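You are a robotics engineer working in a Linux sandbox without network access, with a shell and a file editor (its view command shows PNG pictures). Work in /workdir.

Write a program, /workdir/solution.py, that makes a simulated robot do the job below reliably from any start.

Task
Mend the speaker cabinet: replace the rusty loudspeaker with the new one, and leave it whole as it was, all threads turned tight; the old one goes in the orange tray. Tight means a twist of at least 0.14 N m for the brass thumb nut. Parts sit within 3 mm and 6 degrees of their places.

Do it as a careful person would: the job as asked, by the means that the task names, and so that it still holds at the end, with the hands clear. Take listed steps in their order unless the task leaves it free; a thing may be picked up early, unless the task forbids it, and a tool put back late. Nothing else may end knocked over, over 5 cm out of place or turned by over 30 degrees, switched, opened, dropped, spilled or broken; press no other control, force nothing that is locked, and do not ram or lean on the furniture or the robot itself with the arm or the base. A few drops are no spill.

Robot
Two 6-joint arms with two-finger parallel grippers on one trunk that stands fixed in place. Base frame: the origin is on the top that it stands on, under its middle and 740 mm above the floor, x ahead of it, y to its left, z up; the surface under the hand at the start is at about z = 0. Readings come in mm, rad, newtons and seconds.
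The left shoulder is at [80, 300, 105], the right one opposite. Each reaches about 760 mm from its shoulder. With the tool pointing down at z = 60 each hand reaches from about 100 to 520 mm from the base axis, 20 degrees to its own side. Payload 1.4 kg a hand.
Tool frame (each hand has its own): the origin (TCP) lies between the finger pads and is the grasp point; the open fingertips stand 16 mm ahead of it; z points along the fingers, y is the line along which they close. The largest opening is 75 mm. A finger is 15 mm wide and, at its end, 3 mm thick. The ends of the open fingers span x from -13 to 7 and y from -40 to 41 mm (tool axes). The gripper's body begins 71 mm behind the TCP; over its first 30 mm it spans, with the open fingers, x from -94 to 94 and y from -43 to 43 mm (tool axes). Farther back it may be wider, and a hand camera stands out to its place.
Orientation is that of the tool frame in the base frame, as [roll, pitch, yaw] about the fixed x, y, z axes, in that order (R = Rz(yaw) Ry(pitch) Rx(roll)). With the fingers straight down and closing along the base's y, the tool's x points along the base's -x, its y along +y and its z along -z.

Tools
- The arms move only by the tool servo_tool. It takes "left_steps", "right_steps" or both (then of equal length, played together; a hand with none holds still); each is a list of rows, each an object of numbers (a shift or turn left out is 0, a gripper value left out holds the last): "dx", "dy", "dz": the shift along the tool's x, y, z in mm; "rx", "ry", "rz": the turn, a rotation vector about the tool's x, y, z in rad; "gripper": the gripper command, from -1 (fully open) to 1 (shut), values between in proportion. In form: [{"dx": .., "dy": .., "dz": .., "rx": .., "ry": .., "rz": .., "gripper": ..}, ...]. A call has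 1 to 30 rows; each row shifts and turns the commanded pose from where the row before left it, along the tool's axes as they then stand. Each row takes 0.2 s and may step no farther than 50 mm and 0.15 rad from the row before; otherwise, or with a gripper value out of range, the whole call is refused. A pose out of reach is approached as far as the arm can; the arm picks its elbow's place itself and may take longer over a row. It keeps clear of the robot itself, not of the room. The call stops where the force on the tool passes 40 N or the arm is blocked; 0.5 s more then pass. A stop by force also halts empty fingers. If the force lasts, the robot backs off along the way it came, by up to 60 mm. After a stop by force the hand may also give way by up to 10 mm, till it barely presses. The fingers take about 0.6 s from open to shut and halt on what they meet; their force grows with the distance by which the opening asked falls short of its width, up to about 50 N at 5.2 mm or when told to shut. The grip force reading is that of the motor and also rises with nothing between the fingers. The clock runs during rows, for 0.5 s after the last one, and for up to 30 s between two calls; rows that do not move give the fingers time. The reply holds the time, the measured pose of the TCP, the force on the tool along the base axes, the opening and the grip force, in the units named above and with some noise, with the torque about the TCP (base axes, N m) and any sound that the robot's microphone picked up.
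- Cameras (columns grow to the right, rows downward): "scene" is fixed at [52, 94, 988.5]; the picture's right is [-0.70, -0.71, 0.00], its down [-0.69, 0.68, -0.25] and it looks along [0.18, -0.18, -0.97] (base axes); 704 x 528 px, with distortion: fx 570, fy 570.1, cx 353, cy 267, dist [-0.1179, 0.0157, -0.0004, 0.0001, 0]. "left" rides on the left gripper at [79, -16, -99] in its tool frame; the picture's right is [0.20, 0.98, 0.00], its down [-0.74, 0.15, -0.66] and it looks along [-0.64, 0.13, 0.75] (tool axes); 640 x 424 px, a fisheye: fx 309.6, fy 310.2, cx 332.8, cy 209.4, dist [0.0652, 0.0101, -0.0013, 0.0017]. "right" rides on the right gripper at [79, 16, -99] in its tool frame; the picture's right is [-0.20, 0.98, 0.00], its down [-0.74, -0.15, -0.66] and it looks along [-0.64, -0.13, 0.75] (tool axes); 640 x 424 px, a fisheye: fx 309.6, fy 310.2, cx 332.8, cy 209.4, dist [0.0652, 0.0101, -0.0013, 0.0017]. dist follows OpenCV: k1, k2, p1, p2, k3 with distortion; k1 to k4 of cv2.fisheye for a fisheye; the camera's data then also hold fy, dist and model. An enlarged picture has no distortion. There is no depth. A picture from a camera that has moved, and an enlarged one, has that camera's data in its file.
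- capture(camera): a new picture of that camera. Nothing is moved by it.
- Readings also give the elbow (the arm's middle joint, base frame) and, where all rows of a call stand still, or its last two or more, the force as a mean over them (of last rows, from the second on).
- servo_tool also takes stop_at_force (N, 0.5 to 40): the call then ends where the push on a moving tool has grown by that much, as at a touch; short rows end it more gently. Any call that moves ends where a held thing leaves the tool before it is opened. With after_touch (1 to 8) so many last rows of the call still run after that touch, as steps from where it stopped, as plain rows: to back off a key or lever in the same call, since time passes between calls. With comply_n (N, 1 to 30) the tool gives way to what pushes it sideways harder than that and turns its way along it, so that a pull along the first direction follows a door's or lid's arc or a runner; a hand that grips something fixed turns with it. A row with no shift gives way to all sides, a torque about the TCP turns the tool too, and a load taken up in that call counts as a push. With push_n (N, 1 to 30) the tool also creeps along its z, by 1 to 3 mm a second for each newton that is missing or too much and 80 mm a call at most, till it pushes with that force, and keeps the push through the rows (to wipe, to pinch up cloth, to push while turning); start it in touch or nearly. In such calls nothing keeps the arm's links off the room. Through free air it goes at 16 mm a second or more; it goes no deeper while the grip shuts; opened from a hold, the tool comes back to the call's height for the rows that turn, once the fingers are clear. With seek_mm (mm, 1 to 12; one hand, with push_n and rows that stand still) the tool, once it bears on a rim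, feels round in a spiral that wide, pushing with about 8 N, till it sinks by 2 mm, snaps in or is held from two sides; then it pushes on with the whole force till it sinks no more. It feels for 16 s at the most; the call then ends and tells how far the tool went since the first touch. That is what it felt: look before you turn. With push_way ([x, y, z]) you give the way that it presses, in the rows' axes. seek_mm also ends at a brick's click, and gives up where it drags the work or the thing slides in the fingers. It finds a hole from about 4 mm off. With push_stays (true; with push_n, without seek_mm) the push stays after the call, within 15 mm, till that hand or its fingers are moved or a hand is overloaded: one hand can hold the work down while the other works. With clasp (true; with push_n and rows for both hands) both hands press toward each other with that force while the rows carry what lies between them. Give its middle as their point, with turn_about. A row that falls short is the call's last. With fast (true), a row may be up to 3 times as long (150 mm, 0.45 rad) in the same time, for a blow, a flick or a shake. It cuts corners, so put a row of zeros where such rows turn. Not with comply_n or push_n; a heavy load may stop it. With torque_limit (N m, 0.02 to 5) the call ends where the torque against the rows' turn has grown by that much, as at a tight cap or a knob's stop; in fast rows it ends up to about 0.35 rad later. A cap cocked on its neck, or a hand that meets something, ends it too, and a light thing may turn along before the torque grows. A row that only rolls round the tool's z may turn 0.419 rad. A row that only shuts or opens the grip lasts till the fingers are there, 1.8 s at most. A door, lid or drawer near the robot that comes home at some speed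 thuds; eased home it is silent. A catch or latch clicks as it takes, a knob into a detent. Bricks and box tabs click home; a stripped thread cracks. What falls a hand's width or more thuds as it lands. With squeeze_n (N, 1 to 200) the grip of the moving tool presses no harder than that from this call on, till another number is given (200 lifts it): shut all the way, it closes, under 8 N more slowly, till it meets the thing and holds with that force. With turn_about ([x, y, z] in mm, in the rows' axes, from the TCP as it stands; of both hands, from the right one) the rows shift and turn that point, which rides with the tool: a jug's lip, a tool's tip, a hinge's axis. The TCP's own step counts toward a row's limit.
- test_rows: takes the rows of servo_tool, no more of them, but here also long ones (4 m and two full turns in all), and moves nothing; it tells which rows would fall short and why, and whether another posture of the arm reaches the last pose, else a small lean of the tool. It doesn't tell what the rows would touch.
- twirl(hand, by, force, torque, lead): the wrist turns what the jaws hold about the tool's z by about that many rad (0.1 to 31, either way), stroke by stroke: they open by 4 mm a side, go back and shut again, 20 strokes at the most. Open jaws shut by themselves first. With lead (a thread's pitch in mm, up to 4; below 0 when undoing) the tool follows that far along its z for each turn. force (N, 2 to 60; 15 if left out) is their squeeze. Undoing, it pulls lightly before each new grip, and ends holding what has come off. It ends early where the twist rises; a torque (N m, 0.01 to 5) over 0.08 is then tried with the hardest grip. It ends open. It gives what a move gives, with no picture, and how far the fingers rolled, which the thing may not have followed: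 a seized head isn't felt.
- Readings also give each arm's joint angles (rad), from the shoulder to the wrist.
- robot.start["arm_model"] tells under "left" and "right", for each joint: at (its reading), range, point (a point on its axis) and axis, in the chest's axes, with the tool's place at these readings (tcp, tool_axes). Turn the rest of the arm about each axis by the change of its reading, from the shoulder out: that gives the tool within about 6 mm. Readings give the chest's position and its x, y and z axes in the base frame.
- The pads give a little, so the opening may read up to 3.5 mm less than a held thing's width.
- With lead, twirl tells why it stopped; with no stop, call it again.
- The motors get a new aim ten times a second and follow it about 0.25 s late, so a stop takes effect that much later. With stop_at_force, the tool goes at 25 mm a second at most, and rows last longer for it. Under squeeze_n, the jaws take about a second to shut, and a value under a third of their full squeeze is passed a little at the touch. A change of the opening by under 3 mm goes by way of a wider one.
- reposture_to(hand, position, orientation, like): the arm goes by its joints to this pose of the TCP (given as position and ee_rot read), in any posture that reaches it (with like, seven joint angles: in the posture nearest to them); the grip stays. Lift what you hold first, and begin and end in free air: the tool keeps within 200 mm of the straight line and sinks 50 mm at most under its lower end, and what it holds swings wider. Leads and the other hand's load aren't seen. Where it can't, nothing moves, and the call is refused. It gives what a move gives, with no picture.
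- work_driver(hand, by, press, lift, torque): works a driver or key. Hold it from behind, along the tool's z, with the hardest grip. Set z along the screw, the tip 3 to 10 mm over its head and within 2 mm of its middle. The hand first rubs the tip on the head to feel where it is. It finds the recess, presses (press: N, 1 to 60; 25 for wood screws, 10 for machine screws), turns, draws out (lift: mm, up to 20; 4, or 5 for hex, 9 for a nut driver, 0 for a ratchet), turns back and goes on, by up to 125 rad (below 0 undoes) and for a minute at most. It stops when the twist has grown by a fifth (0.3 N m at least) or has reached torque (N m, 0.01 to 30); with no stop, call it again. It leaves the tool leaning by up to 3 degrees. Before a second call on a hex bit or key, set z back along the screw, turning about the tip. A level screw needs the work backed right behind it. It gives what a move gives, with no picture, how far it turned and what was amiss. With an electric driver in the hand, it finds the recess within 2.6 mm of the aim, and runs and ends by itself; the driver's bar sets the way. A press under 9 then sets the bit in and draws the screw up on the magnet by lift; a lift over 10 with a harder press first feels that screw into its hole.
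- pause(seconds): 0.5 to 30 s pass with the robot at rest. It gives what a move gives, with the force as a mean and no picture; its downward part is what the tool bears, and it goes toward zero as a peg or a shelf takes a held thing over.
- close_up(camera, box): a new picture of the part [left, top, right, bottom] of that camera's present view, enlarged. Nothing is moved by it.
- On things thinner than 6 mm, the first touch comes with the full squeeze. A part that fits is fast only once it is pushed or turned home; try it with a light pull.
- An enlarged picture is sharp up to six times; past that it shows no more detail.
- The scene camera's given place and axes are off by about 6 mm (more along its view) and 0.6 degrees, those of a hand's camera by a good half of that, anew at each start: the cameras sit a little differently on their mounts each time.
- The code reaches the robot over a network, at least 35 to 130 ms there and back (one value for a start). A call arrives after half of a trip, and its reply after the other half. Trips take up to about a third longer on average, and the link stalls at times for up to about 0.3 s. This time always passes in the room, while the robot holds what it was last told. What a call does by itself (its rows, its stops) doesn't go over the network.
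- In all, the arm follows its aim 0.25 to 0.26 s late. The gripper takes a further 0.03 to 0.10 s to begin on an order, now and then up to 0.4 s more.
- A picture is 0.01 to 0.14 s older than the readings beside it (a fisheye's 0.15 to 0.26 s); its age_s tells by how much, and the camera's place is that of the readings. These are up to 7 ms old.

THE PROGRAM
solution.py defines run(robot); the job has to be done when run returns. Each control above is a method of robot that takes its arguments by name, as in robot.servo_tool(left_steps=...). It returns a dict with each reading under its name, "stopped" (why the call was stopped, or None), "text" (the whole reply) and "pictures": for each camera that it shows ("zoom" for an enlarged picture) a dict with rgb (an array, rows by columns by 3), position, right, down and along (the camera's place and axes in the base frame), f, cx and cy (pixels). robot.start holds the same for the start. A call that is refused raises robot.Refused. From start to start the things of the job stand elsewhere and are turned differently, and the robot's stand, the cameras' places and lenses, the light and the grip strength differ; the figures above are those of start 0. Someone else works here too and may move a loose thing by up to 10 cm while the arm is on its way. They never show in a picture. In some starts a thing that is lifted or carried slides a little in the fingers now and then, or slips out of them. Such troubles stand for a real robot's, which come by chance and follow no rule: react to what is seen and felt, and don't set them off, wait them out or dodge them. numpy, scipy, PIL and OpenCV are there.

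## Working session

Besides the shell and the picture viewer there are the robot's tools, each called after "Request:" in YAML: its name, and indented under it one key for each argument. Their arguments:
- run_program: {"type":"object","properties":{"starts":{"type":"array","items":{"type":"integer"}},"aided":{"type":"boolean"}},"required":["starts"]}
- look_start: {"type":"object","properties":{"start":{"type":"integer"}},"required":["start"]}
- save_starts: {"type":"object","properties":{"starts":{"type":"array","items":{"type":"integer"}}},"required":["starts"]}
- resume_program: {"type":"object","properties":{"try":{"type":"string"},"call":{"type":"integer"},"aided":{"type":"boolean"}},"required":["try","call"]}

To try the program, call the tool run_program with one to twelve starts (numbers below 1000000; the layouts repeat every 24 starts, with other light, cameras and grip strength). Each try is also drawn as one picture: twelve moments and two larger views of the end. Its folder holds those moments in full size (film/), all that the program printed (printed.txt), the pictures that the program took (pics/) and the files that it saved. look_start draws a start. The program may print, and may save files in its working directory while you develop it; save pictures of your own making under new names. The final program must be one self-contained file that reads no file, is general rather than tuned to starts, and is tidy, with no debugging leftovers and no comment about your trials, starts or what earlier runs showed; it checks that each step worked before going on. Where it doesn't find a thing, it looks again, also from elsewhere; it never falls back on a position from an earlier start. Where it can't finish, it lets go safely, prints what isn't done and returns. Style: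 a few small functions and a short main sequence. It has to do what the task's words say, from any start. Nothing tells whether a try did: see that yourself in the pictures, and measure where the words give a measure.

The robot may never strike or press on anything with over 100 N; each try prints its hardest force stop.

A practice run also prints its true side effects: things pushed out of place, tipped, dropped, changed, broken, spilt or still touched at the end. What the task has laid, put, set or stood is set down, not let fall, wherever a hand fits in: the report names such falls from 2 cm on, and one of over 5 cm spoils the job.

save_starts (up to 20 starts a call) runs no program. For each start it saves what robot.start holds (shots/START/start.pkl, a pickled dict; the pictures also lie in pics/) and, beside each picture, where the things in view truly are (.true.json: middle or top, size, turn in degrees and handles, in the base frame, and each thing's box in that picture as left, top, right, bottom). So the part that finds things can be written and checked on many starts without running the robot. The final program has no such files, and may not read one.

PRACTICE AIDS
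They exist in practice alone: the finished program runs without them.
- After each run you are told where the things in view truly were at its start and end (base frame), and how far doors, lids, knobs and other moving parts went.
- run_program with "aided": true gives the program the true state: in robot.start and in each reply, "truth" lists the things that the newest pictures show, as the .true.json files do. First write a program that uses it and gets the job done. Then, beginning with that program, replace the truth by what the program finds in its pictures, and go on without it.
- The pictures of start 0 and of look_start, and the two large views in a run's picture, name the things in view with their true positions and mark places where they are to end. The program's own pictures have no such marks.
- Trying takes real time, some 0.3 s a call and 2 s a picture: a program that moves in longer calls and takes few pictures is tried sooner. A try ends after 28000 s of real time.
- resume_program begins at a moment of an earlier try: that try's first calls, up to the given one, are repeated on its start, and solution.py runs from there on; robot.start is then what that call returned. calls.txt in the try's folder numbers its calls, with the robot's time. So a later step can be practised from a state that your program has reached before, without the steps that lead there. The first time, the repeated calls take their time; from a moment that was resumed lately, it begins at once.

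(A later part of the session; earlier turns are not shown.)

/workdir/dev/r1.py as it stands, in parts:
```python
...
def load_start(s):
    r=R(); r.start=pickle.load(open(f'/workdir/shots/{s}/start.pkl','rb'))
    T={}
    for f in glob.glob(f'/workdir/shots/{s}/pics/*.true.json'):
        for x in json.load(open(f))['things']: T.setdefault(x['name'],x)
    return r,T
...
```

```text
    print('%6.1f %4d' % (r['t'], STATE.get('n', 0)), ' ' * DEPTH[0], *a, file=OUT, flush=True)
    ~~~~~^^^^^^^^^^^^^^^^^^^^^^^^^^^^^^^^^^^^^^^^^^^^^^^^^^^^^^^^^^^^^^^^^^^^^^^^^^^^^^^^^^^^^
TypeError: print() got an unexpected keyword argument 'file'

start 52: the program crashed; ended at 0 s after 0 calls; force stops 0; side effects: none; picture: runs/028_start52/film.png
truly, at the start (base frame, mm): speaker cabinet middle [410.0, -122.0, 36.0], turned -91.0 degrees; new loudspeaker middle [166.0, -204.0, 19.0], turned 3.0 degrees; clamp bar middle [410.0, -122.0, 53.0], turned -91.0 degrees; brass thumb nut middle [411.0, -62.0, 64.0], turned -91.0 degrees; brass thumb nut middle [409.0, -182.0, 64.0], turned -91.0 degrees; rusty loudspeaker middle [410.0, -122.0, 30.0], turned -91.0 degrees; orange tray top [285.0, 97.0, 4.0], turned -90.0 degrees; purple coil middle [412.0, 300.0, 36.0], turned -80.0 degrees; fuse plug middle [348.0, 300.0, 23.0], turned -90.0 degrees; green coil middle [476.0, 300.0, 36.0], turned -65.0 degrees; black fluted knob middle [412.0, 230.0, 30.0], turned -90.0 degrees; voltage plug middle [348.0, 230.0, 23.0], turned -90.0 degrees; yellow coil middle [476.0, 230.0, 36.0], turned -110.0 degrees; coil block middle [350.0, 265.0, 10.0], turned -90.0 degrees; dial bulb middle [284.0, 300.0, 27.0], turned -90.0 degrees; dial bulb middle [284.0, 230.0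, 27.0], turned -90.0 degrees
truly, at the end (base frame, mm): speaker cabinet middle [410.0, -122.0, 36.0], turned -91.0 degrees; new loudspeaker middle [166.0, -204.0, 19.0], turned 3.0 degrees; clamp bar middle [410.0, -122.0, 53.0], turned -91.0 degrees; brass thumb nut middle [411.0, -62.0, 64.0], turned -91.0 degrees; brass thumb nut middle [409.0, -182.0, 64.0], turned -91.0 degrees; rusty loudspeaker middle [410.0, -122.0, 30.0], turned -91.0 degrees; orange tray top [285.0, 97.0, 4.0], turned -90.0 degrees; purple coil middle [412.0, 300.0, 36.0], turned -80.0 degrees; fuse plug middle [348.0, 300.0, 23.0], turned -90.0 degrees; green coil middle [476.0, 300.0, 36.0], turned -65.0 degrees; black fluted knob middle [412.0, 230.0, 30.0], turned -90.0 degrees; voltage plug middle [348.0, 230.0, 23.0], turned -90.0 degrees; yellow coil middle [476.0, 230.0, 36.0], turned -110.0 degrees; coil block middle [350.0, 265.0, 10.0], turned -90.0 degrees; dial bulb middle [284.0, 300.0, 27.0], turned -90.0 degrees; dial bulb middle [284.0, 230.0, 27.0], turned -90.0 degrees
Traceback (most recent call last):
  File "solution.py", line 1411, in run
    persist(bench, Bench.survey)
    ~~~~~~~^^^^^^^^^^^^^^^^^^^^^
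  File "solution.py", line 1371, in persist
    say('=====', step.__name__, *[short(x) for x in a]); SNAP.append((STATE.get('n', 0), step.__name__, snapshot(bench)))
    ~~~^^^^^^^^^^^^^^^^^^^^^^^^^^^^^^^^^^^^^^^^^^^^^^^^
  File "solution.py", line 1289, in say
    print('%6.1f %4d' % (r['t'], STATE.get('n', 0)), ' ' * DEPTH[0], *a, file=OUT, flush=True)
    ~~~~~^^^^^^^^^^^^^^^^^^^^^^^^^^^^^^^^^^^^^^^^^^^^^^^^^^^^^^^^^^^^^^^^^^^^^^^^^^^^^^^^^^^^^
TypeError: print() got an unexpected keyword argument 'file'

During handling of the above exception, another exception occurred:

Traceback (most recent call last):
  File "solution.py", line 1425, in run
    except Exception: say(traceback.format_exc())
                      ~~~^^^^^^^^^^^^^^^^^^^^^^^^
  File "solution.py", line 1289, in say
    print('%6.1f %4d' % (r['t'], STATE.get('n', 0)), ' ' * DEPTH[0], *a, file=OUT, flush=True)
    ~~~~~^^^^^^^^^^^^^^^^^^^^^^^^^^^^^^^^^^^^^^^^^^^^^^^^^^^^^^^^^^^^^^^^^^^^^^^^^^^^^^^^^^^^^
TypeError: print() got an unexpected keyword argument 'file'

During handling of the above exception, another exception occurred:

Traceback (most recent call last):
  File "solution.py", line 1427, in run
    say('end fmax', STATE.get('fmax')); pickle.dump((LOG, SNAP), open('fits.pkl', 'wb'))
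    ~~~^^^^^^^^^^^^^^^^^^^^^^^^^^^^^^^
  File "solution.py", line 1289, in say
    print('%6.1f %4d' % (r['t'], STATE.get('n', 0)), ' ' * DEPTH[0], *a, file=OUT, flush=True)
    ~~~~~^^^^^^^^^^^^^^^^^^^^^^^^^^^^^^^^^^^^^^^^^^^^^^^^^^^^^^^^^^^^^^^^^^^^^^^^^^^^^^^^^^^^^
TypeError: print() got an unexpected keyword argument 'file'

start 55: the program crashed; ended at 0 s after 0 calls; force stops 0; side effects: none; picture: runs/028_start55/film.png
truly, at the start (base frame, mm): speaker cabinet middle [253.0, -363.0, 36.0], turned -77.0 degrees; new loudspeaker middle [193.0, -569.0, 19.0], turned -61.0 degrees; clamp bar middle [253.0, -363.0, 53.0], turned -77.0 degrees; brass thumb nut middle [239.0, -304.0, 64.0], turned -77.0 degrees; brass thumb nut middle [266.0, -421.0, 64.0], turned -77.0 degrees; rusty loudspeaker middle [253.0, -363.0, 30.0], turned -77.0 degrees; orange tray top [235.0, -153.0, 4.0], turned -90.0 degrees; loudspeaker leaflet middle [539.0, -408.0, 133.0], turned -97.0 degrees; valve radio chassis middle [250.0, 270.0, 44.0], turned -90.0 degrees; valve chassis leaflet middle [584.0, 270.0, 133.0], turned -90.0 degrees; orange tray middle [235.0, -153.0, 13.0], turned -90.0 degrees; green coil middle [426.0, 50.0, 36.0], turned -65.0 degrees; purple coil middle [362.0, 50.0, 36.0], turned -80.0 degrees; fuse plug middle [298.0, 50.0, 23.0], turned -90.0 degrees; yellow coil middle [426.0, -20.0, 36.0], turned -110.0 degrees; black fluted knob middle [362.0, -20.0, 30.0], turned -90.0 degrees
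truly, at the end (base frame, mm): speaker cabinet middle [253.0, -363.0, 36.0], turned -77.0 degrees; new loudspeaker middle [193.0, -569.0, 19.0], turned -61.0 degrees; clamp bar middle [253.0, -363.0, 53.0], turned -77.0 degrees; brass thumb nut middle [239.0, -304.0, 64.0], turned -77.0 degrees; brass thumb nut middle [266.0, -421.0, 64.0], turned -77.0 degrees; rusty loudspeaker middle [253.0, -363.0, 30.0], turned -77.0 degrees; orange tray top [235.0, -153.0, 4.0], turned -90.0 degrees; loudspeaker leaflet middle [539.0, -408.0, 133.0], turned -97.0 degrees; valve radio chassis middle [250.0, 270.0, 44.0], turned -90.0 degrees; valve chassis leaflet middle [584.0, 270.0, 133.0], turned -90.0 degrees; orange tray middle [235.0, -153.0, 13.0], turned -90.0 degrees; green coil middle [426.0, 50.0, 36.0], turned -65.0 degrees; purple coil middle [362.0, 50.0, 36.0], turned -80.0 degrees; fuse plug middle [298.0, 50.0, 23.0], turned -90.0 degrees; yellow coil middle [426.0, -20.0, 36.0], turned -110.0 degrees; black fluted knob middle [362.0, -20.0, 30.0], turned -90.0 degrees
Traceback (most recent call last):
  File "solution.py", line 1411, in run
    persist(bench, Bench.survey)
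    ~~~~~~~^^^^^^^^^^^^^^^^^^^^^
  File "solution.py", line 1371, in persist
    say('=====', step.__name__, *[short(x) for x in a]); SNAP.append((STATE.get('n', 0), step.__name__, snapshot(bench)))
    ~~~^^^^^^^^^^^^^^^^^^^^^^^^^^^^^^^^^^^^^^^^^^^^^^^^
  File "solution.py", line 1289, in say
    print('%6.1f %4d' % (r['t'], STATE.get('n', 0)), ' ' * DEPTH[0], *a, file=OUT, flush=True)
    ~~~~~^^^^^^^^^^^^^^^^^^^^^^^^^^^^^^^^^^^^^^^^^^^^^^^^^^^^^^^^^^^^^^^^^^^^^^^^^^^^^^^^^^^^^
TypeError: print() got an unexpected keyword argument 'file'

During handling of the above exception, another exception occurred:

Traceback (most recent call last):
  File "solution.py", line 1425, in run
    except Exception: say(traceback.format_exc())
                      ~~~^^^^^^^^^^^^^^^^^^^^^^^^
  File "solution.py", line 1289, in say
    print('%6.1f %4d' % (r['t'], STATE.get('n', 0)), ' ' * DEPTH[0], *a, file=OUT, flush=True)
    ~~~~~^^^^^^^^^^^^^^^^^^^^^^^^^^^^^^^^^^^^^^^^^^^^^^^^^^^^^^^^^^^^^^^^^^^^^^^^^^^^^^^^^^^^^
TypeError: print() got an unexpected keyword argument 'file'

During handling of the above exception, another exception occurred:

Traceback (most recent call last):
  File "solution.py", line 1427, in run
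    say('end fmax', STATE.get('fmax')); pickle.dump((LOG, SNAP), open('fits.pkl', 'wb'))
    ~~~^^^^^^^^^^^^^^^^^^^^^^^^^^^^^^^
  File "solution.py", line 1289, in say
    print('%6.1f %4d' % (r['t'], STATE.get('n', 0)), ' ' * DEPTH[0], *a, file=OUT, flush=True)
    ~~~~~^^^^^^^^^^^^^^^^^^^^^^^^^^^^^^^^^^^^^^^^^^^^^^^^^^^^^^^^^^^^^^^^^^^^^^^^^^^^^^^^^^^^^
TypeError: print() got an unexpected keyword argument 'file'

start 58: the program crashed; ended at 0 s after 0 calls; force stops 0; side effects: none; picture: runs/028_start58/film.png
truly, at the start (base frame, mm): speaker cabinet middle [320.0, -362.0, 36.0], turned -91.0 degrees; new loudspeaker middle [220.0, -574.0, 19.0], turned 45.0 degrees; clamp bar middle [320.0, -362.0, 53.0], turned -91.0 degrees; brass thumb nut middle [322.0, -302.0, 64.0], turned -91.0 degrees; brass thumb nut middle [319.0, -422.0, 64.0], turned -91.0 degrees; rusty loudspeaker middle [320.0, -362.0, 30.0], turned -91.0 degrees; orange tray top [285.0, -153.0, 4.0], turned -90.0 degrees; valve radio chassis middle [300.0, 270.0, 44.0], turned -90.0 degrees; loudspeaker leaflet middle [575.0, -406.0, 133.0], turned -99.0 degrees; orange tray middle [285.0, -153.0, 13.0], turned -90.0 degrees; valve chassis leaflet middle [634.0, 270.0, 133.0], turned -90.0 degrees; purple coil middle [412.0, 50.0, 36.0], turned -80.0 degrees; fuse plug middle [348.0, 50.0, 23.0], turned -90.0 degrees; green coil middle [476.0, 50.0, 36.0], turned -65.0 degrees; black fluted knob middle [412.0, -20.0, 30.0], turned -90.0 degrees; voltage plug middle [348.0, -20.0, 23.0], turned -90.0 degrees
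truly, at the end (base frame, mm): speaker cabinet middle [320.0, -362.0, 36.0], turned -91.0 degrees; new loudspeaker middle [220.0, -574.0, 19.0], turned 45.0 degrees; clamp bar middle [320.0, -362.0, 53.0], turned -91.0 degrees; brass thumb nut middle [322.0, -302.0, 64.0], turned -91.0 degrees; brass thumb nut middle [319.0, -422.0, 64.0], turned -91.0 degrees; rusty loudspeaker middle [320.0, -362.0, 30.0], turned -91.0 degrees; orange tray top [285.0, -153.0, 4.0], turned -90.0 degrees; valve radio chassis middle [300.0, 270.0, 44.0], turned -90.0 degrees; loudspeaker leaflet middle [575.0, -406.0, 133.0], turned -99.0 degrees; orange tray middle [285.0, -153.0, 13.0], turned -90.0 degrees; valve chassis leaflet middle [634.0, 270.0, 133.0], turned -90.0 degrees; purple coil middle [412.0, 50.0, 36.0], turned -80.0 degrees; fuse plug middle [348.0, 50.0, 23.0], turned -90.0 degrees; green coil middle [476.0, 50.0, 36.0], turned -65.0 degrees; black fluted knob middle [412.0, -20.0, 30.0], turned -90.0 degrees; voltage plug middle [348.0, -20.0, 23.0], turned -90.0 degrees
Traceback (most recent call last):
  File "solution.py", line 1411, in run
    persist(bench, Bench.survey)
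    ~~~~~~~^^^^^^^^^^^^^^^^^^^^^
  File "solution.py", line 1371, in persist
    say('=====', step.__name__, *[short(x) for x in a]); SNAP.append((STATE.get('n', 0), step.__name__, snapshot(bench)))
    ~~~^^^^^^^^^^^^^^^^^^^^^^^^^^^^^^^^^^^^^^^^^^^^^^^^
  File "solution.py", line 1289, in say
    print('%6.1f %4d' % (r['t'], STATE.get('n', 0)), ' ' * DEPTH[0], *a, file=OUT, flush=True)
    ~~~~~^^^^^^^^^^^^^^^^^^^^^^^^^^^^^^^^^^^^^^^^^^^^^^^^^^^^^^^^^^^^^^^^^^^^^^^^^^^^^^^^^^^^^
TypeError: print() got an unexpected keyword argument 'file'

During handling of the above exception, another exception occurred:

Traceback (most recent call last):
  File "solution.py", line 1425, in run
    except Exception: say(traceback.format_exc())
                      ~~~^^^^^^^^^^^^^^^^^^^^^^^^
  File "solution.py", line 1289, in say
    print('%6.1f %4d' % (r['t'], STATE.get('n', 0)), ' ' * DEPTH[0], *a, file=OUT, flush=True)
    ~~~~~^^^^^^^^^^^^^^^^^^^^^^^^^^^^^^^^^^^^^^^^^^^^^^^^^^^^^^^^^^^^^^^^^^^^^^^^^^^^^^^^^^^^^
TypeError: print() got an unexpected keyword argument 'file'

During handling of the above exception, another exception occurred:

Traceback (most recent call last):
  File "solution.py", line 1427, in run
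    say('end fmax', STATE.get('fmax')); pickle.dump((LOG, SNAP), open('fits.pkl', 'wb'))
    ~~~^^^^^^^^^^^^^^^^^^^^^^^^^^^^^^^
  File "solution.py", line 1289, in say
    print('%6.1f %4d' % (r['t'], STATE.get('n', 0)), ' ' * DEPTH[0], *a, file=OUT, flush=True)
    ~~~~~^^^^^^^^^^^^^^^^^^^^^^^^^^^^^^^^^^^^^^^^^^^^^^^^^^^^^^^^^^^^^^^^^^^^^^^^^^^^^^^^^^^^^
TypeError: print() got an unexpected keyword argument 'file'

start 61: the program crashed; ended at 0 s after 0 calls; force stops 0; side effects: none; picture: runs/028_start61/film.png
truly, at the start (base frame, mm): speaker cabinet middle [310.0, -299.0, 36.0], turned -93.0 degrees; new loudspeaker middle [284.0, -514.0, 19.0], turned 166.0 degrees; clamp bar middle [310.0, -299.0, 53.0], turned -93.0 degrees; brass thumb nut middle [313.0, -239.0, 64.0], turned -93.0 degrees; brass thumb nut middle [307.0, -359.0, 64.0], turned -93.0 degrees; rusty loudspeaker middle [310.0, -299.0, 30.0], turned -93.0 degrees; orange tray top [285.0, -103.0, 4.0], turned -90.0 degrees; valve radio chassis middle [300.0, 320.0, 44.0], turned -90.0 degrees; loudspeaker leaflet middle [582.0, -300.0, 133.0], turned -98.0 degrees; purple coil middle [412.0, 100.0, 36.0], turned -80.0 degrees; fuse plug middle [348.0, 100.0, 23.0], turned -90.0 degrees; green coil middle [476.0, 100.0, 36.0], turned -65.0 degrees; valve chassis leaflet middle [634.0, 320.0, 133.0], turned -90.0 degrees; dial bulb middle [284.0, 100.0, 27.0], turned -90.0 degrees; orange tray middle [285.0, -103.0, 13.0], turned -90.0 degrees; coil block middle [350.0, 65.0, 10.0], turned -90.0 degrees
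truly, at the end (base frame, mm): speaker cabinet middle [310.0, -299.0, 36.0], turned -93.0 degrees; new loudspeaker middle [284.0, -514.0, 19.0], turned 166.0 degrees; clamp bar middle [310.0, -299.0, 53.0], turned -93.0 degrees; brass thumb nut middle [313.0, -239.0, 64.0], turned -93.0 degrees; brass thumb nut middle [307.0, -359.0, 64.0], turned -93.0 degrees; rusty loudspeaker middle [310.0, -299.0, 30.0], turned -93.0 degrees; orange tray top [285.0, -103.0, 4.0], turned -90.0 degrees; valve radio chassis middle [300.0, 320.0, 44.0], turned -90.0 degrees; loudspeaker leaflet middle [582.0, -300.0, 133.0], turned -98.0 degrees; purple coil middle [412.0, 100.0, 36.0], turned -80.0 degrees; fuse plug middle [348.0, 100.0, 23.0], turned -90.0 degrees; green coil middle [476.0, 100.0, 36.0], turned -65.0 degrees; valve chassis leaflet middle [634.0, 320.0, 133.0], turned -90.0 degrees; dial bulb middle [284.0, 100.0, 27.0], turned -90.0 degrees; orange tray middle [285.0, -103.0, 13.0], turned -90.0 degrees; coil block middle [350.0, 65.0, 10.0], turned -90.0 degrees
Traceback (most recent call last):
  File "solution.py", line 1411, in run
    persist(bench, Bench.survey)
    ~~~~~~~^^^^^^^^^^^^^^^^^^^^^
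  File "solution.py", line 1371, in persist
    say('=====', step.__name__, *[short(x) for x in a]); SNAP.append((STATE.get('n', 0), step.__name__, snapshot(bench)))
    ~~~^^^^^^^^^^^^^^^^^^^^^^^^^^^^^^^^^^^^^^^^^^^^^^^^
  File "solution.py", line 1289, in say
    print('%6.1f %4d' % (r['t'], STATE.get('n', 0)), ' ' * DEPTH[0], *a, file=OUT, flush=True)
    ~~~~~^^^^^^^^^^^^^^^^^^^^^^^^^^^^^^^^^^^^^^^^^^^^^^^^^^^^^^^^^^^^^^^^^^^^^^^^^^^^^^^^^^^^^
TypeError: print() got an unexpected keyword argument 'file'

During handling of the above exception, another exception occurred:

Traceback (most recent call last):
  File "solution.py", line 1425, in run
    except Exception: say(traceback.format_exc())
                      ~~~^^^^^^^^^^^^^^^^^^^^^^^^
  File "solution.py", line 1289, in say
    print('%6.1f %4d' % (r['t'], STATE.get('n', 0)), ' ' * DEPTH[0], *a, file=OUT, flush=True)
    ~~~~~^^^^^^^^^^^^^^^^^^^^^^^^^^^^^^^^^^^^^^^^^^^^^^^^^^^^^^^^^^^^^^^^^^^^^^^^^^^^^^^^^^^^^
TypeError: print() got an unexpected keyword argument 'file'

During handling of the above exception, another exception occurred:

Traceback (most recent call last):
  File "solution.py", line 1427, in run
    say('end fmax', STATE.get('fmax')); pickle.dump((LOG, SNAP), open('fits.pkl', 'wb'))
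    ~~~^^^^^^^^^^^^^^^^^^^^^^^^^^^^^^^
  File "solution.py", line 1289, in say
    print('%6.1f %4d' % (r['t'], STATE.get('n', 0)), ' ' * DEPTH[0], *a, file=OUT, flush=True)
    ~~~~~^^^^^^^^^^^^^^^^^^^^^^^^^^^^^^^^^^^^^^^^^^^^^^^^^^^^^^^^^^^^^^^^^^^^^^^^^^^^^^^^^^^^^
TypeError: print() got an unexpected keyword argument 'file'

start 63: the program crashed; ended at 0 s after 0 calls; force stops 0; side effects: none; picture: runs/028_start63/film.png
truly, at the start (base frame, mm): speaker cabinet middle [254.0, -156.0, 36.0], turned -116.0 degrees; new loudspeaker middle [238.0, -372.0, 19.0], turned 159.0 degrees; clamp bar middle [254.0, -156.0, 53.0], turned -116.0 degrees; brass thumb nut middle [280.0, -102.0, 64.0], turned -116.0 degrees; brass thumb nut middle [227.0, -209.0, 64.0], turned -116.0 degrees; rusty loudspeaker middle [254.0, -156.0, 30.0], turned -116.0 degrees; orange tray top [285.0, 97.0, 4.0], turned -90.0 degrees; purple coil middle [412.0, 300.0, 36.0], turned -80.0 degrees; fuse plug middle [348.0, 300.0, 23.0], turned -90.0 degrees; green coil middle [476.0, 300.0, 36.0], turned -65.0 degrees; black fluted knob middle [412.0, 230.0, 30.0], turned -90.0 degrees; voltage plug middle [348.0, 230.0, 23.0], turned -90.0 degrees; yellow coil middle [476.0, 230.0, 36.0], turned -110.0 degrees; coil block middle [350.0, 265.0, 10.0], turned -90.0 degrees; dial bulb middle [284.0, 300.0, 27.0], turned -90.0 degrees; dial bulb middle [284.0, 230.0, 27.0], turned -90.0 degrees
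truly, at the end (base frame, mm): speaker cabinet middle [254.0, -156.0, 36.0], turned -116.0 degrees; new loudspeaker middle [238.0, -372.0, 19.0], turned 159.0 degrees; clamp bar middle [254.0, -156.0, 53.0], turned -116.0 degrees; brass thumb nut middle [280.0, -102.0, 64.0], turned -116.0 degrees; brass thumb nut middle [227.0, -209.0, 64.0], turned -116.0 degrees; rusty loudspeaker middle [254.0, -156.0, 30.0], turned -116.0 degrees; orange tray top [285.0, 97.0, 4.0], turned -90.0 degrees; purple coil middle [412.0, 300.0, 36.0], turned -80.0 degrees; fuse plug middle [348.0, 300.0, 23.0], turned -90.0 degrees; green coil middle [476.0, 300.0, 36.0], turned -65.0 degrees; black fluted knob middle [412.0, 230.0, 30.0], turned -90.0 degrees; voltage plug middle [348.0, 230.0, 23.0], turned -90.0 degrees; yellow coil middle [476.0, 230.0, 36.0], turned -110.0 degrees; coil block middle [350.0, 265.0, 10.0], turned -90.0 degrees; dial bulb middle [284.0, 300.0, 27.0], turned -90.0 degrees; dial bulb middle [284.0, 230.0, 27.0], turned -90.0 degrees
Traceback (most recent call last):
  File "solution.py", line 1411, in run
    persist(bench, Bench.survey)
    ~~~~~~~^^^^^^^^^^^^^^^^^^^^^
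  File "solution.py", line 1371, in persist
    say('=====', step.__name__, *[short(x) for x in a]); SNAP.append((STATE.get('n', 0), step.__name__, snapshot(bench)))
    ~~~^^^^^^^^^^^^^^^^^^^^^^^^^^^^^^^^^^^^^^^^^^^^^^^^
  File "solution.py", line 1289, in say
    print('%6.1f %4d' % (r['t'], STATE.get('n', 0)), ' ' * DEPTH[0], *a, file=OUT, flush=True)
    ~~~~~^^^^^^^^^^^^^^^^^^^^^^^^^^^^^^^^^^^^^^^^^^^^^^^^^^^^^^^^^^^^^^^^^^^^^^^^^^^^^^^^^^^^^
TypeError: print() got an unexpected keyword argument 'file'

During handling of the above exception, another exception occurred:

Traceback (most recent call last):
  File "solution.py", line 1425, in run
    except Exception: say(traceback.format_exc())
                      ~~~^^^^^^^^^^^^^^^^^^^^^^^^
  File "solution.py", line 1289, in say
    print('%6.1f %4d' % (r['t'], STATE.get('n', 0)), ' ' * DEPTH[0], *a, file=OUT, flush=True)
    ~~~~~^^^^^^^^^^^^^^^^^^^^^^^^^^^^^^^^^^^^^^^^^^^^^^^^^^^^^^^^^^^^^^^^^^^^^^^^^^^^^^^^^^^^^
TypeError: print() got an unexpected keyword argument 'file'

During handling of the above exception, another exception occurred:

Traceback (most recent call last):
  File "solution.py", line 1427, in run
    say('end fmax', STATE.get('fmax')); pickle.dump((LOG, SNAP), open('fits.pkl', 'wb'))
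    ~~~^^^^^^^^^^^^^^^^^^^^^^^^^^^^^^^
  File "solution.py", line 1289, in say
    print('%6.1f %4d' % (r['t'], STATE.get('n', 0)), ' ' * DEPTH[0], *a, file=OUT, flush=True)
    ~~~~~^^^^^^^^^^^^^^^^^^^^^^^^^^^^^^^^^^^^^^^^^^^^^^^^^^^^^^^^^^^^^^^^^^^^^^^^^^^^^^^^^^^^^
TypeError: print() got an unexpected keyword argument 'file'

start 66: the program crashed; ended at 0 s after 0 calls; force stops 0; side effects: none; picture: runs/028_start66/film.png
truly, at the start (base frame, mm): speaker cabinet middle [346.0, -202.0, 36.0], turned -102.0 degrees; new loudspeaker middle [201.0, -398.0, 19.0], turned 67.0 degrees; clamp bar middle [346.0, -202.0, 53.0], turned -102.0 degrees; brass thumb nut middle [359.0, -143.0, 64.0], turned -102.0 degrees; brass thumb nut middle [334.0, -261.0, 64.0], turned -102.0 degrees; rusty loudspeaker middle [346.0, -202.0, 30.0], turned -102.0 degrees; orange tray top [285.0, -3.0, 4.0], turned -90.0 degrees; purple coil middle [412.0, 200.0, 36.0], turned -80.0 degrees; fuse plug middle [348.0, 200.0, 23.0], turned -90.0 degrees; green coil middle [476.0, 200.0, 36.0], turned -65.0 degrees; valve radio chassis middle [300.0, 420.0, 44.0], turned -90.0 degrees; dial bulb middle [284.0, 200.0, 27.0], turned -90.0 degrees; coil block middle [350.0, 165.0, 10.0], turned -90.0 degrees; black fluted knob middle [412.0, 130.0, 30.0], turned -90.0 degrees; voltage plug middle [348.0, 130.0, 23.0], turned -90.0 degrees; yellow coil middle [476.0, 130.0, 36.0], turned -110.0 degrees
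truly, at the end (base frame, mm): speaker cabinet middle [346.0, -202.0, 36.0], turned -102.0 degrees; new loudspeaker middle [201.0, -398.0, 19.0], turned 67.0 degrees; clamp bar middle [346.0, -202.0, 53.0], turned -102.0 degrees; brass thumb nut middle [359.0, -143.0, 64.0], turned -102.0 degrees; brass thumb nut middle [334.0, -261.0, 64.0], turned -102.0 degrees; rusty loudspeaker middle [346.0, -202.0, 30.0], turned -102.0 degrees; orange tray top [285.0, -3.0, 4.0], turned -90.0 degrees; purple coil middle [412.0, 200.0, 36.0], turned -80.0 degrees; fuse plug middle [348.0, 200.0, 23.0], turned -90.0 degrees; green coil middle [476.0, 200.0, 36.0], turned -65.0 degrees; valve radio chassis middle [300.0, 420.0, 44.0], turned -90.0 degrees; dial bulb middle [284.0, 200.0, 27.0], turned -90.0 degrees; coil block middle [350.0, 165.0, 10.0], turned -90.0 degrees; black fluted knob middle [412.0, 130.0, 30.0], turned -90.0 degrees; voltage plug middle [348.0, 130.0, 23.0], turned -90.0 degrees; yellow coil middle [476.0, 130.0, 36.0], turned -110.0 degrees
Traceback (most recent call last):
  File "solution.py", line 1411, in run
    persist(bench, Bench.survey)
    ~~~~~~~^^^^^^^^^^^^^^^^^^^^^
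  File "solution.py", line 1371, in persist
    say('=====', step.__name__, *[short(x) for x in a]); SNAP.append((STATE.get('n', 0), step.__name__, snapshot(bench)))
    ~~~^^^^^^^^^^^^^^^^^^^^^^^^^^^^^^^^^^^^^^^^^^^^^^^^
  File "solution.py", line 1289, in say
    print('%6.1f %4d' % (r['t'], STATE.get('n', 0)), ' ' * DEPTH[0], *a, file=OUT, flush=True)
    ~~~~~^^^^^^^^^^^^^^^^^^^^^^^^^^^^^^^^^^^^^^^^^^^^^^^^^^^^^^^^^^^^^^^^^^^^^^^^^^^^^^^^^^^^^
TypeError: print() got an unexpected keyword argument 'file'

During handling of the above exception, another exception occurred:

Traceback (most recent call last):
  File "solution.py", line 1425, in run
    except Exception: say(traceback.format_exc())
                      ~~~^^^^^^^^^^^^^^^^^^^^^^^^
  File "solution.py", line 1289, in say
    print('%6.1f %4d' % (r['t'], STATE.get('n', 0)), ' ' * DEPTH[0], *a, file=OUT, flush=True)
    ~~~~~^^^^^^^^^^^^^^^^^^^^^^^^^^^^^^^^^^^^^^^^^^^^^^^^^^^^^^^^^^^^^^^^^^^^^^^^^^^^^^^^^^^^^
TypeError: print() got an unexpected keyword argument 'file'

During handling of the above exception, another exception occurred:

Traceback (most recent call last):
  File "solution.py", line 1427, in run
    say('end fmax', STATE.get('fmax')); pickle.dump((LOG, SNAP), open('fits.pkl', 'wb'))
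    ~~~^^^^^^^^^^^^^^^^^^^^^^^^^^^^^^^
  File "solution.py", line 1289, in say
    print('%6.1f %4d' % (r['t'], STATE.get('n', 0)), ' ' * DEPTH[0], *a, file=OUT, flush=True)
    ~~~~~^^^^^^^^^^^^^^^^^^^^^^^^^^^^^^^^^^^^^^^^^^^^^^^^^^^^^^^^^^^^^^^^^^^^^^^^^^^^^^^^^^^^^
TypeError: print() got an unexpected keyword argument 'file'

start 68: the program crashed; ended at 0 s after 0 calls; force stops 0; side effects: none; picture: runs/028_start68/film.png
truly, at the start (base frame, mm): speaker cabinet middle [331.0, -190.0, 36.0], turned -89.0 degrees; new loudspeaker middle [178.0, -434.0, 19.0], turned -74.0 degrees; clamp bar middle [331.0, -190.0, 53.0], turned -89.0 degrees; brass thumb nut middle [330.0, -130.0, 64.0], turned -89.0 degrees; brass thumb nut middle [332.0, -250.0, 64.0], turned -89.0 degrees; rusty loudspeaker middle [331.0, -190.0, 30.0], turned -89.0 degrees; orange tray top [285.0, -3.0, 4.0], turned -90.0 degrees; purple coil middle [412.0, 200.0, 36.0], turned -80.0 degrees; fuse plug middle [348.0, 200.0, 23.0], turned -90.0 degrees; green coil middle [476.0, 200.0, 36.0], turned -65.0 degrees; loudspeaker leaflet middle [573.0, -288.0, 133.0], turned -85.0 degrees; valve radio chassis middle [300.0, 420.0, 44.0], turned -90.0 degrees; dial bulb middle [284.0, 200.0, 27.0], turned -90.0 degrees; coil block middle [350.0, 165.0, 10.0], turned -90.0 degrees; black fluted knob middle [412.0, 130.0, 30.0], turned -90.0 degrees; voltage plug middle [348.0, 130.0, 23.0], turned -90.0 degrees
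truly, at the end (base frame, mm): speaker cabinet middle [331.0, -190.0, 36.0], turned -89.0 degrees; new loudspeaker middle [178.0, -434.0, 19.0], turned -74.0 degrees; clamp bar middle [331.0, -190.0, 53.0], turned -89.0 degrees; brass thumb nut middle [330.0, -130.0, 64.0], turned -89.0 degrees; brass thumb nut middle [332.0, -250.0, 64.0], turned -89.0 degrees; rusty loudspeaker middle [331.0, -190.0, 30.0], turned -89.0 degrees; orange tray top [285.0, -3.0, 4.0], turned -90.0 degrees; purple coil middle [412.0, 200.0, 36.0], turned -80.0 degrees; fuse plug middle [348.0, 200.0, 23.0], turned -90.0 degrees; green coil middle [476.0, 200.0, 36.0], turned -65.0 degrees; loudspeaker leaflet middle [573.0, -288.0, 133.0], turned -85.0 degrees; valve radio chassis middle [300.0, 420.0, 44.0], turned -90.0 degrees; dial bulb middle [284.0, 200.0, 27.0], turned -90.0 degrees; coil block middle [350.0, 165.0, 10.0], turned -90.0 degrees; black fluted knob middle [412.0, 130.0, 30.0], turned -90.0 degrees; voltage plug middle [348.0, 130.0, 23.0], turned -90.0 degrees
Traceback (most recent call last):
  File "solution.py", line 1411, in run
    persist(bench, Bench.survey)
    ~~~~~~~^^^^^^^^^^^^^^^^^^^^^
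  File "solution.py", line 1371, in persist
    say('=====', step.__name__, *[short(x) for x in a]); SNAP.append((STATE.get('n', 0), step.__name__, snapshot(bench)))
    ~~~^^^^^^^^^^^^^^^^^^^^^^^^^^^^^^^^^^^^^^^^^^^^^^^^
  File "solution.py", line 1289, in say
    print('%6.1f %4d' % (r['t'], STATE.get('n', 0)), ' ' * DEPTH[0], *a, file=OUT, flush=True)
    ~~~~~^^^^^^^^^^^^^^^^^^^^^^^^^^^^^^^^^^^^^^^^^^^^^^^^^^^^^^^^^^^^^^^^^^^^^^^^^^^^^^^^^^^^^
TypeError: print() got an unexpected keyword argument 'file'

During handling of the above exception, another exception occurred:

Traceback (most recent call last):
  File "solution.py", line 1425, in run
    except Exception: say(traceback.format_exc())
                      ~~~^^^^^^^^^^^^^^^^^^^^^^^^
  File "solution.py", line 1289, in say
    print('%6.1f %4d' % (r['t'], STATE.get('n', 0)), ' ' * DEPTH[0], *a, file=OUT, flush=True)
    ~~~~~^^^^^^^^^^^^^^^^^^^^^^^^^^^^^^^^^^^^^^^^^^^^^^^^^^^^^^^^^^^^^^^^^^^^^^^^^^^^^^^^^^^^^
TypeError: print() got an unexpected keyword argument 'file'

During handling of the above exception, another exception occurred:

Traceback (most recent call last):
  File "solution.py", line 1427, in run
    say('end fmax', STATE.get('fmax')); pickle.dump((LOG, SNAP), open('fits.pkl', 'wb'))
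    ~~~^^^^^^^^^^^^^^^^^^^^^^^^^^^^^^^
  File "solution.py", line 1289, in say
    print('%6.1f %4d' % (r['t'], STATE.get('n', 0)), ' ' * DEPTH[0], *a, file=OUT, flush=True)
    ~~~~~^^^^^^^^^^^^^^^^^^^^^^^^^^^^^^^^^^^^^^^^^^^^^^^^^^^^^^^^^^^^^^^^^^^^^^^^^^^^^^^^^^^^^
TypeError: print() got an unexpected keyword argument 'file'
```

```bash
cd /workdir/dev; sed -i '/^def print/d' toss.py; ./mk core.py job.py hook.py toss.py; cat > smoke.py <<'E'
import runpy,os,sys
sys.path.insert(0,'/workdir/dev')
from r1 import load_start
r,T=load_start(0)
class R:
    start=r.start
    class Refused(Exception): pass
    def servo_tool(s,**k): raise KeyboardInterrupt
os.makedirs('/tmp/smoke',exist_ok=True); os.chdir('/tmp/smoke')
try: runpy.run_path('/workdir/solution.py')['run'](R())
except KeyboardInterrupt: print('reached first call')
E
python3 smoke.py; python3 -m pyflakes ../solution.py 2>&1 | head; tail -3 /tmp/smoke/trace.txt
```

```text
reached first call
python3.13: No module named pyflakes
   0.0    0  ===== survey
   0.0    0  > survey
   0.0    0    end fmax None
```

```bash
cd /workdir/dev; ls; wc -l core.py job.py hook.py toss.py ../solution.py; cat mk
```

```text
S.pkl
b1.py
core.py
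core_v1.py
core_v2.py
core_v3.py
core_v4.py
data.py
dbg.py
dr.py
drop.py
drop_v1.py
e1.py
e2.py
e3.py
e4.py
e5.py
e6.py
e7.py
e8.py
e9.py
fing.npy
fit0.py
fv.py
h1.py
h2.py
h3.py
hook.py
job.py
job_v1.py
job_v2.py
job_v3.py
job_v4.py
lib0.py
logs.py
m1.py
m2.py
m3.py
mk
o1.py
o10.py
o11.py
o12.py
o13.py
o2.py
o3.py
o4.py
o5.py
o6.py
o7.py
o8.py
o9.py
off.py
r1.py
s1.py
s2.py
show.py
smoke.py
t1.py
t10.py
t11.py
t2.py
t3.py
t4.py
t5.py
t6.py
t7.py
t8.py
t9.py
toss.py
viz.py
   533 core.py
   747 job.py
   107 hook.py
    40 toss.py
  1427 ../solution.py
  2854 total
#!/bin/bash
cd /workdir/dev; cat "$@" > ../solution.py; python3 -m py_compile ../solution.py
```

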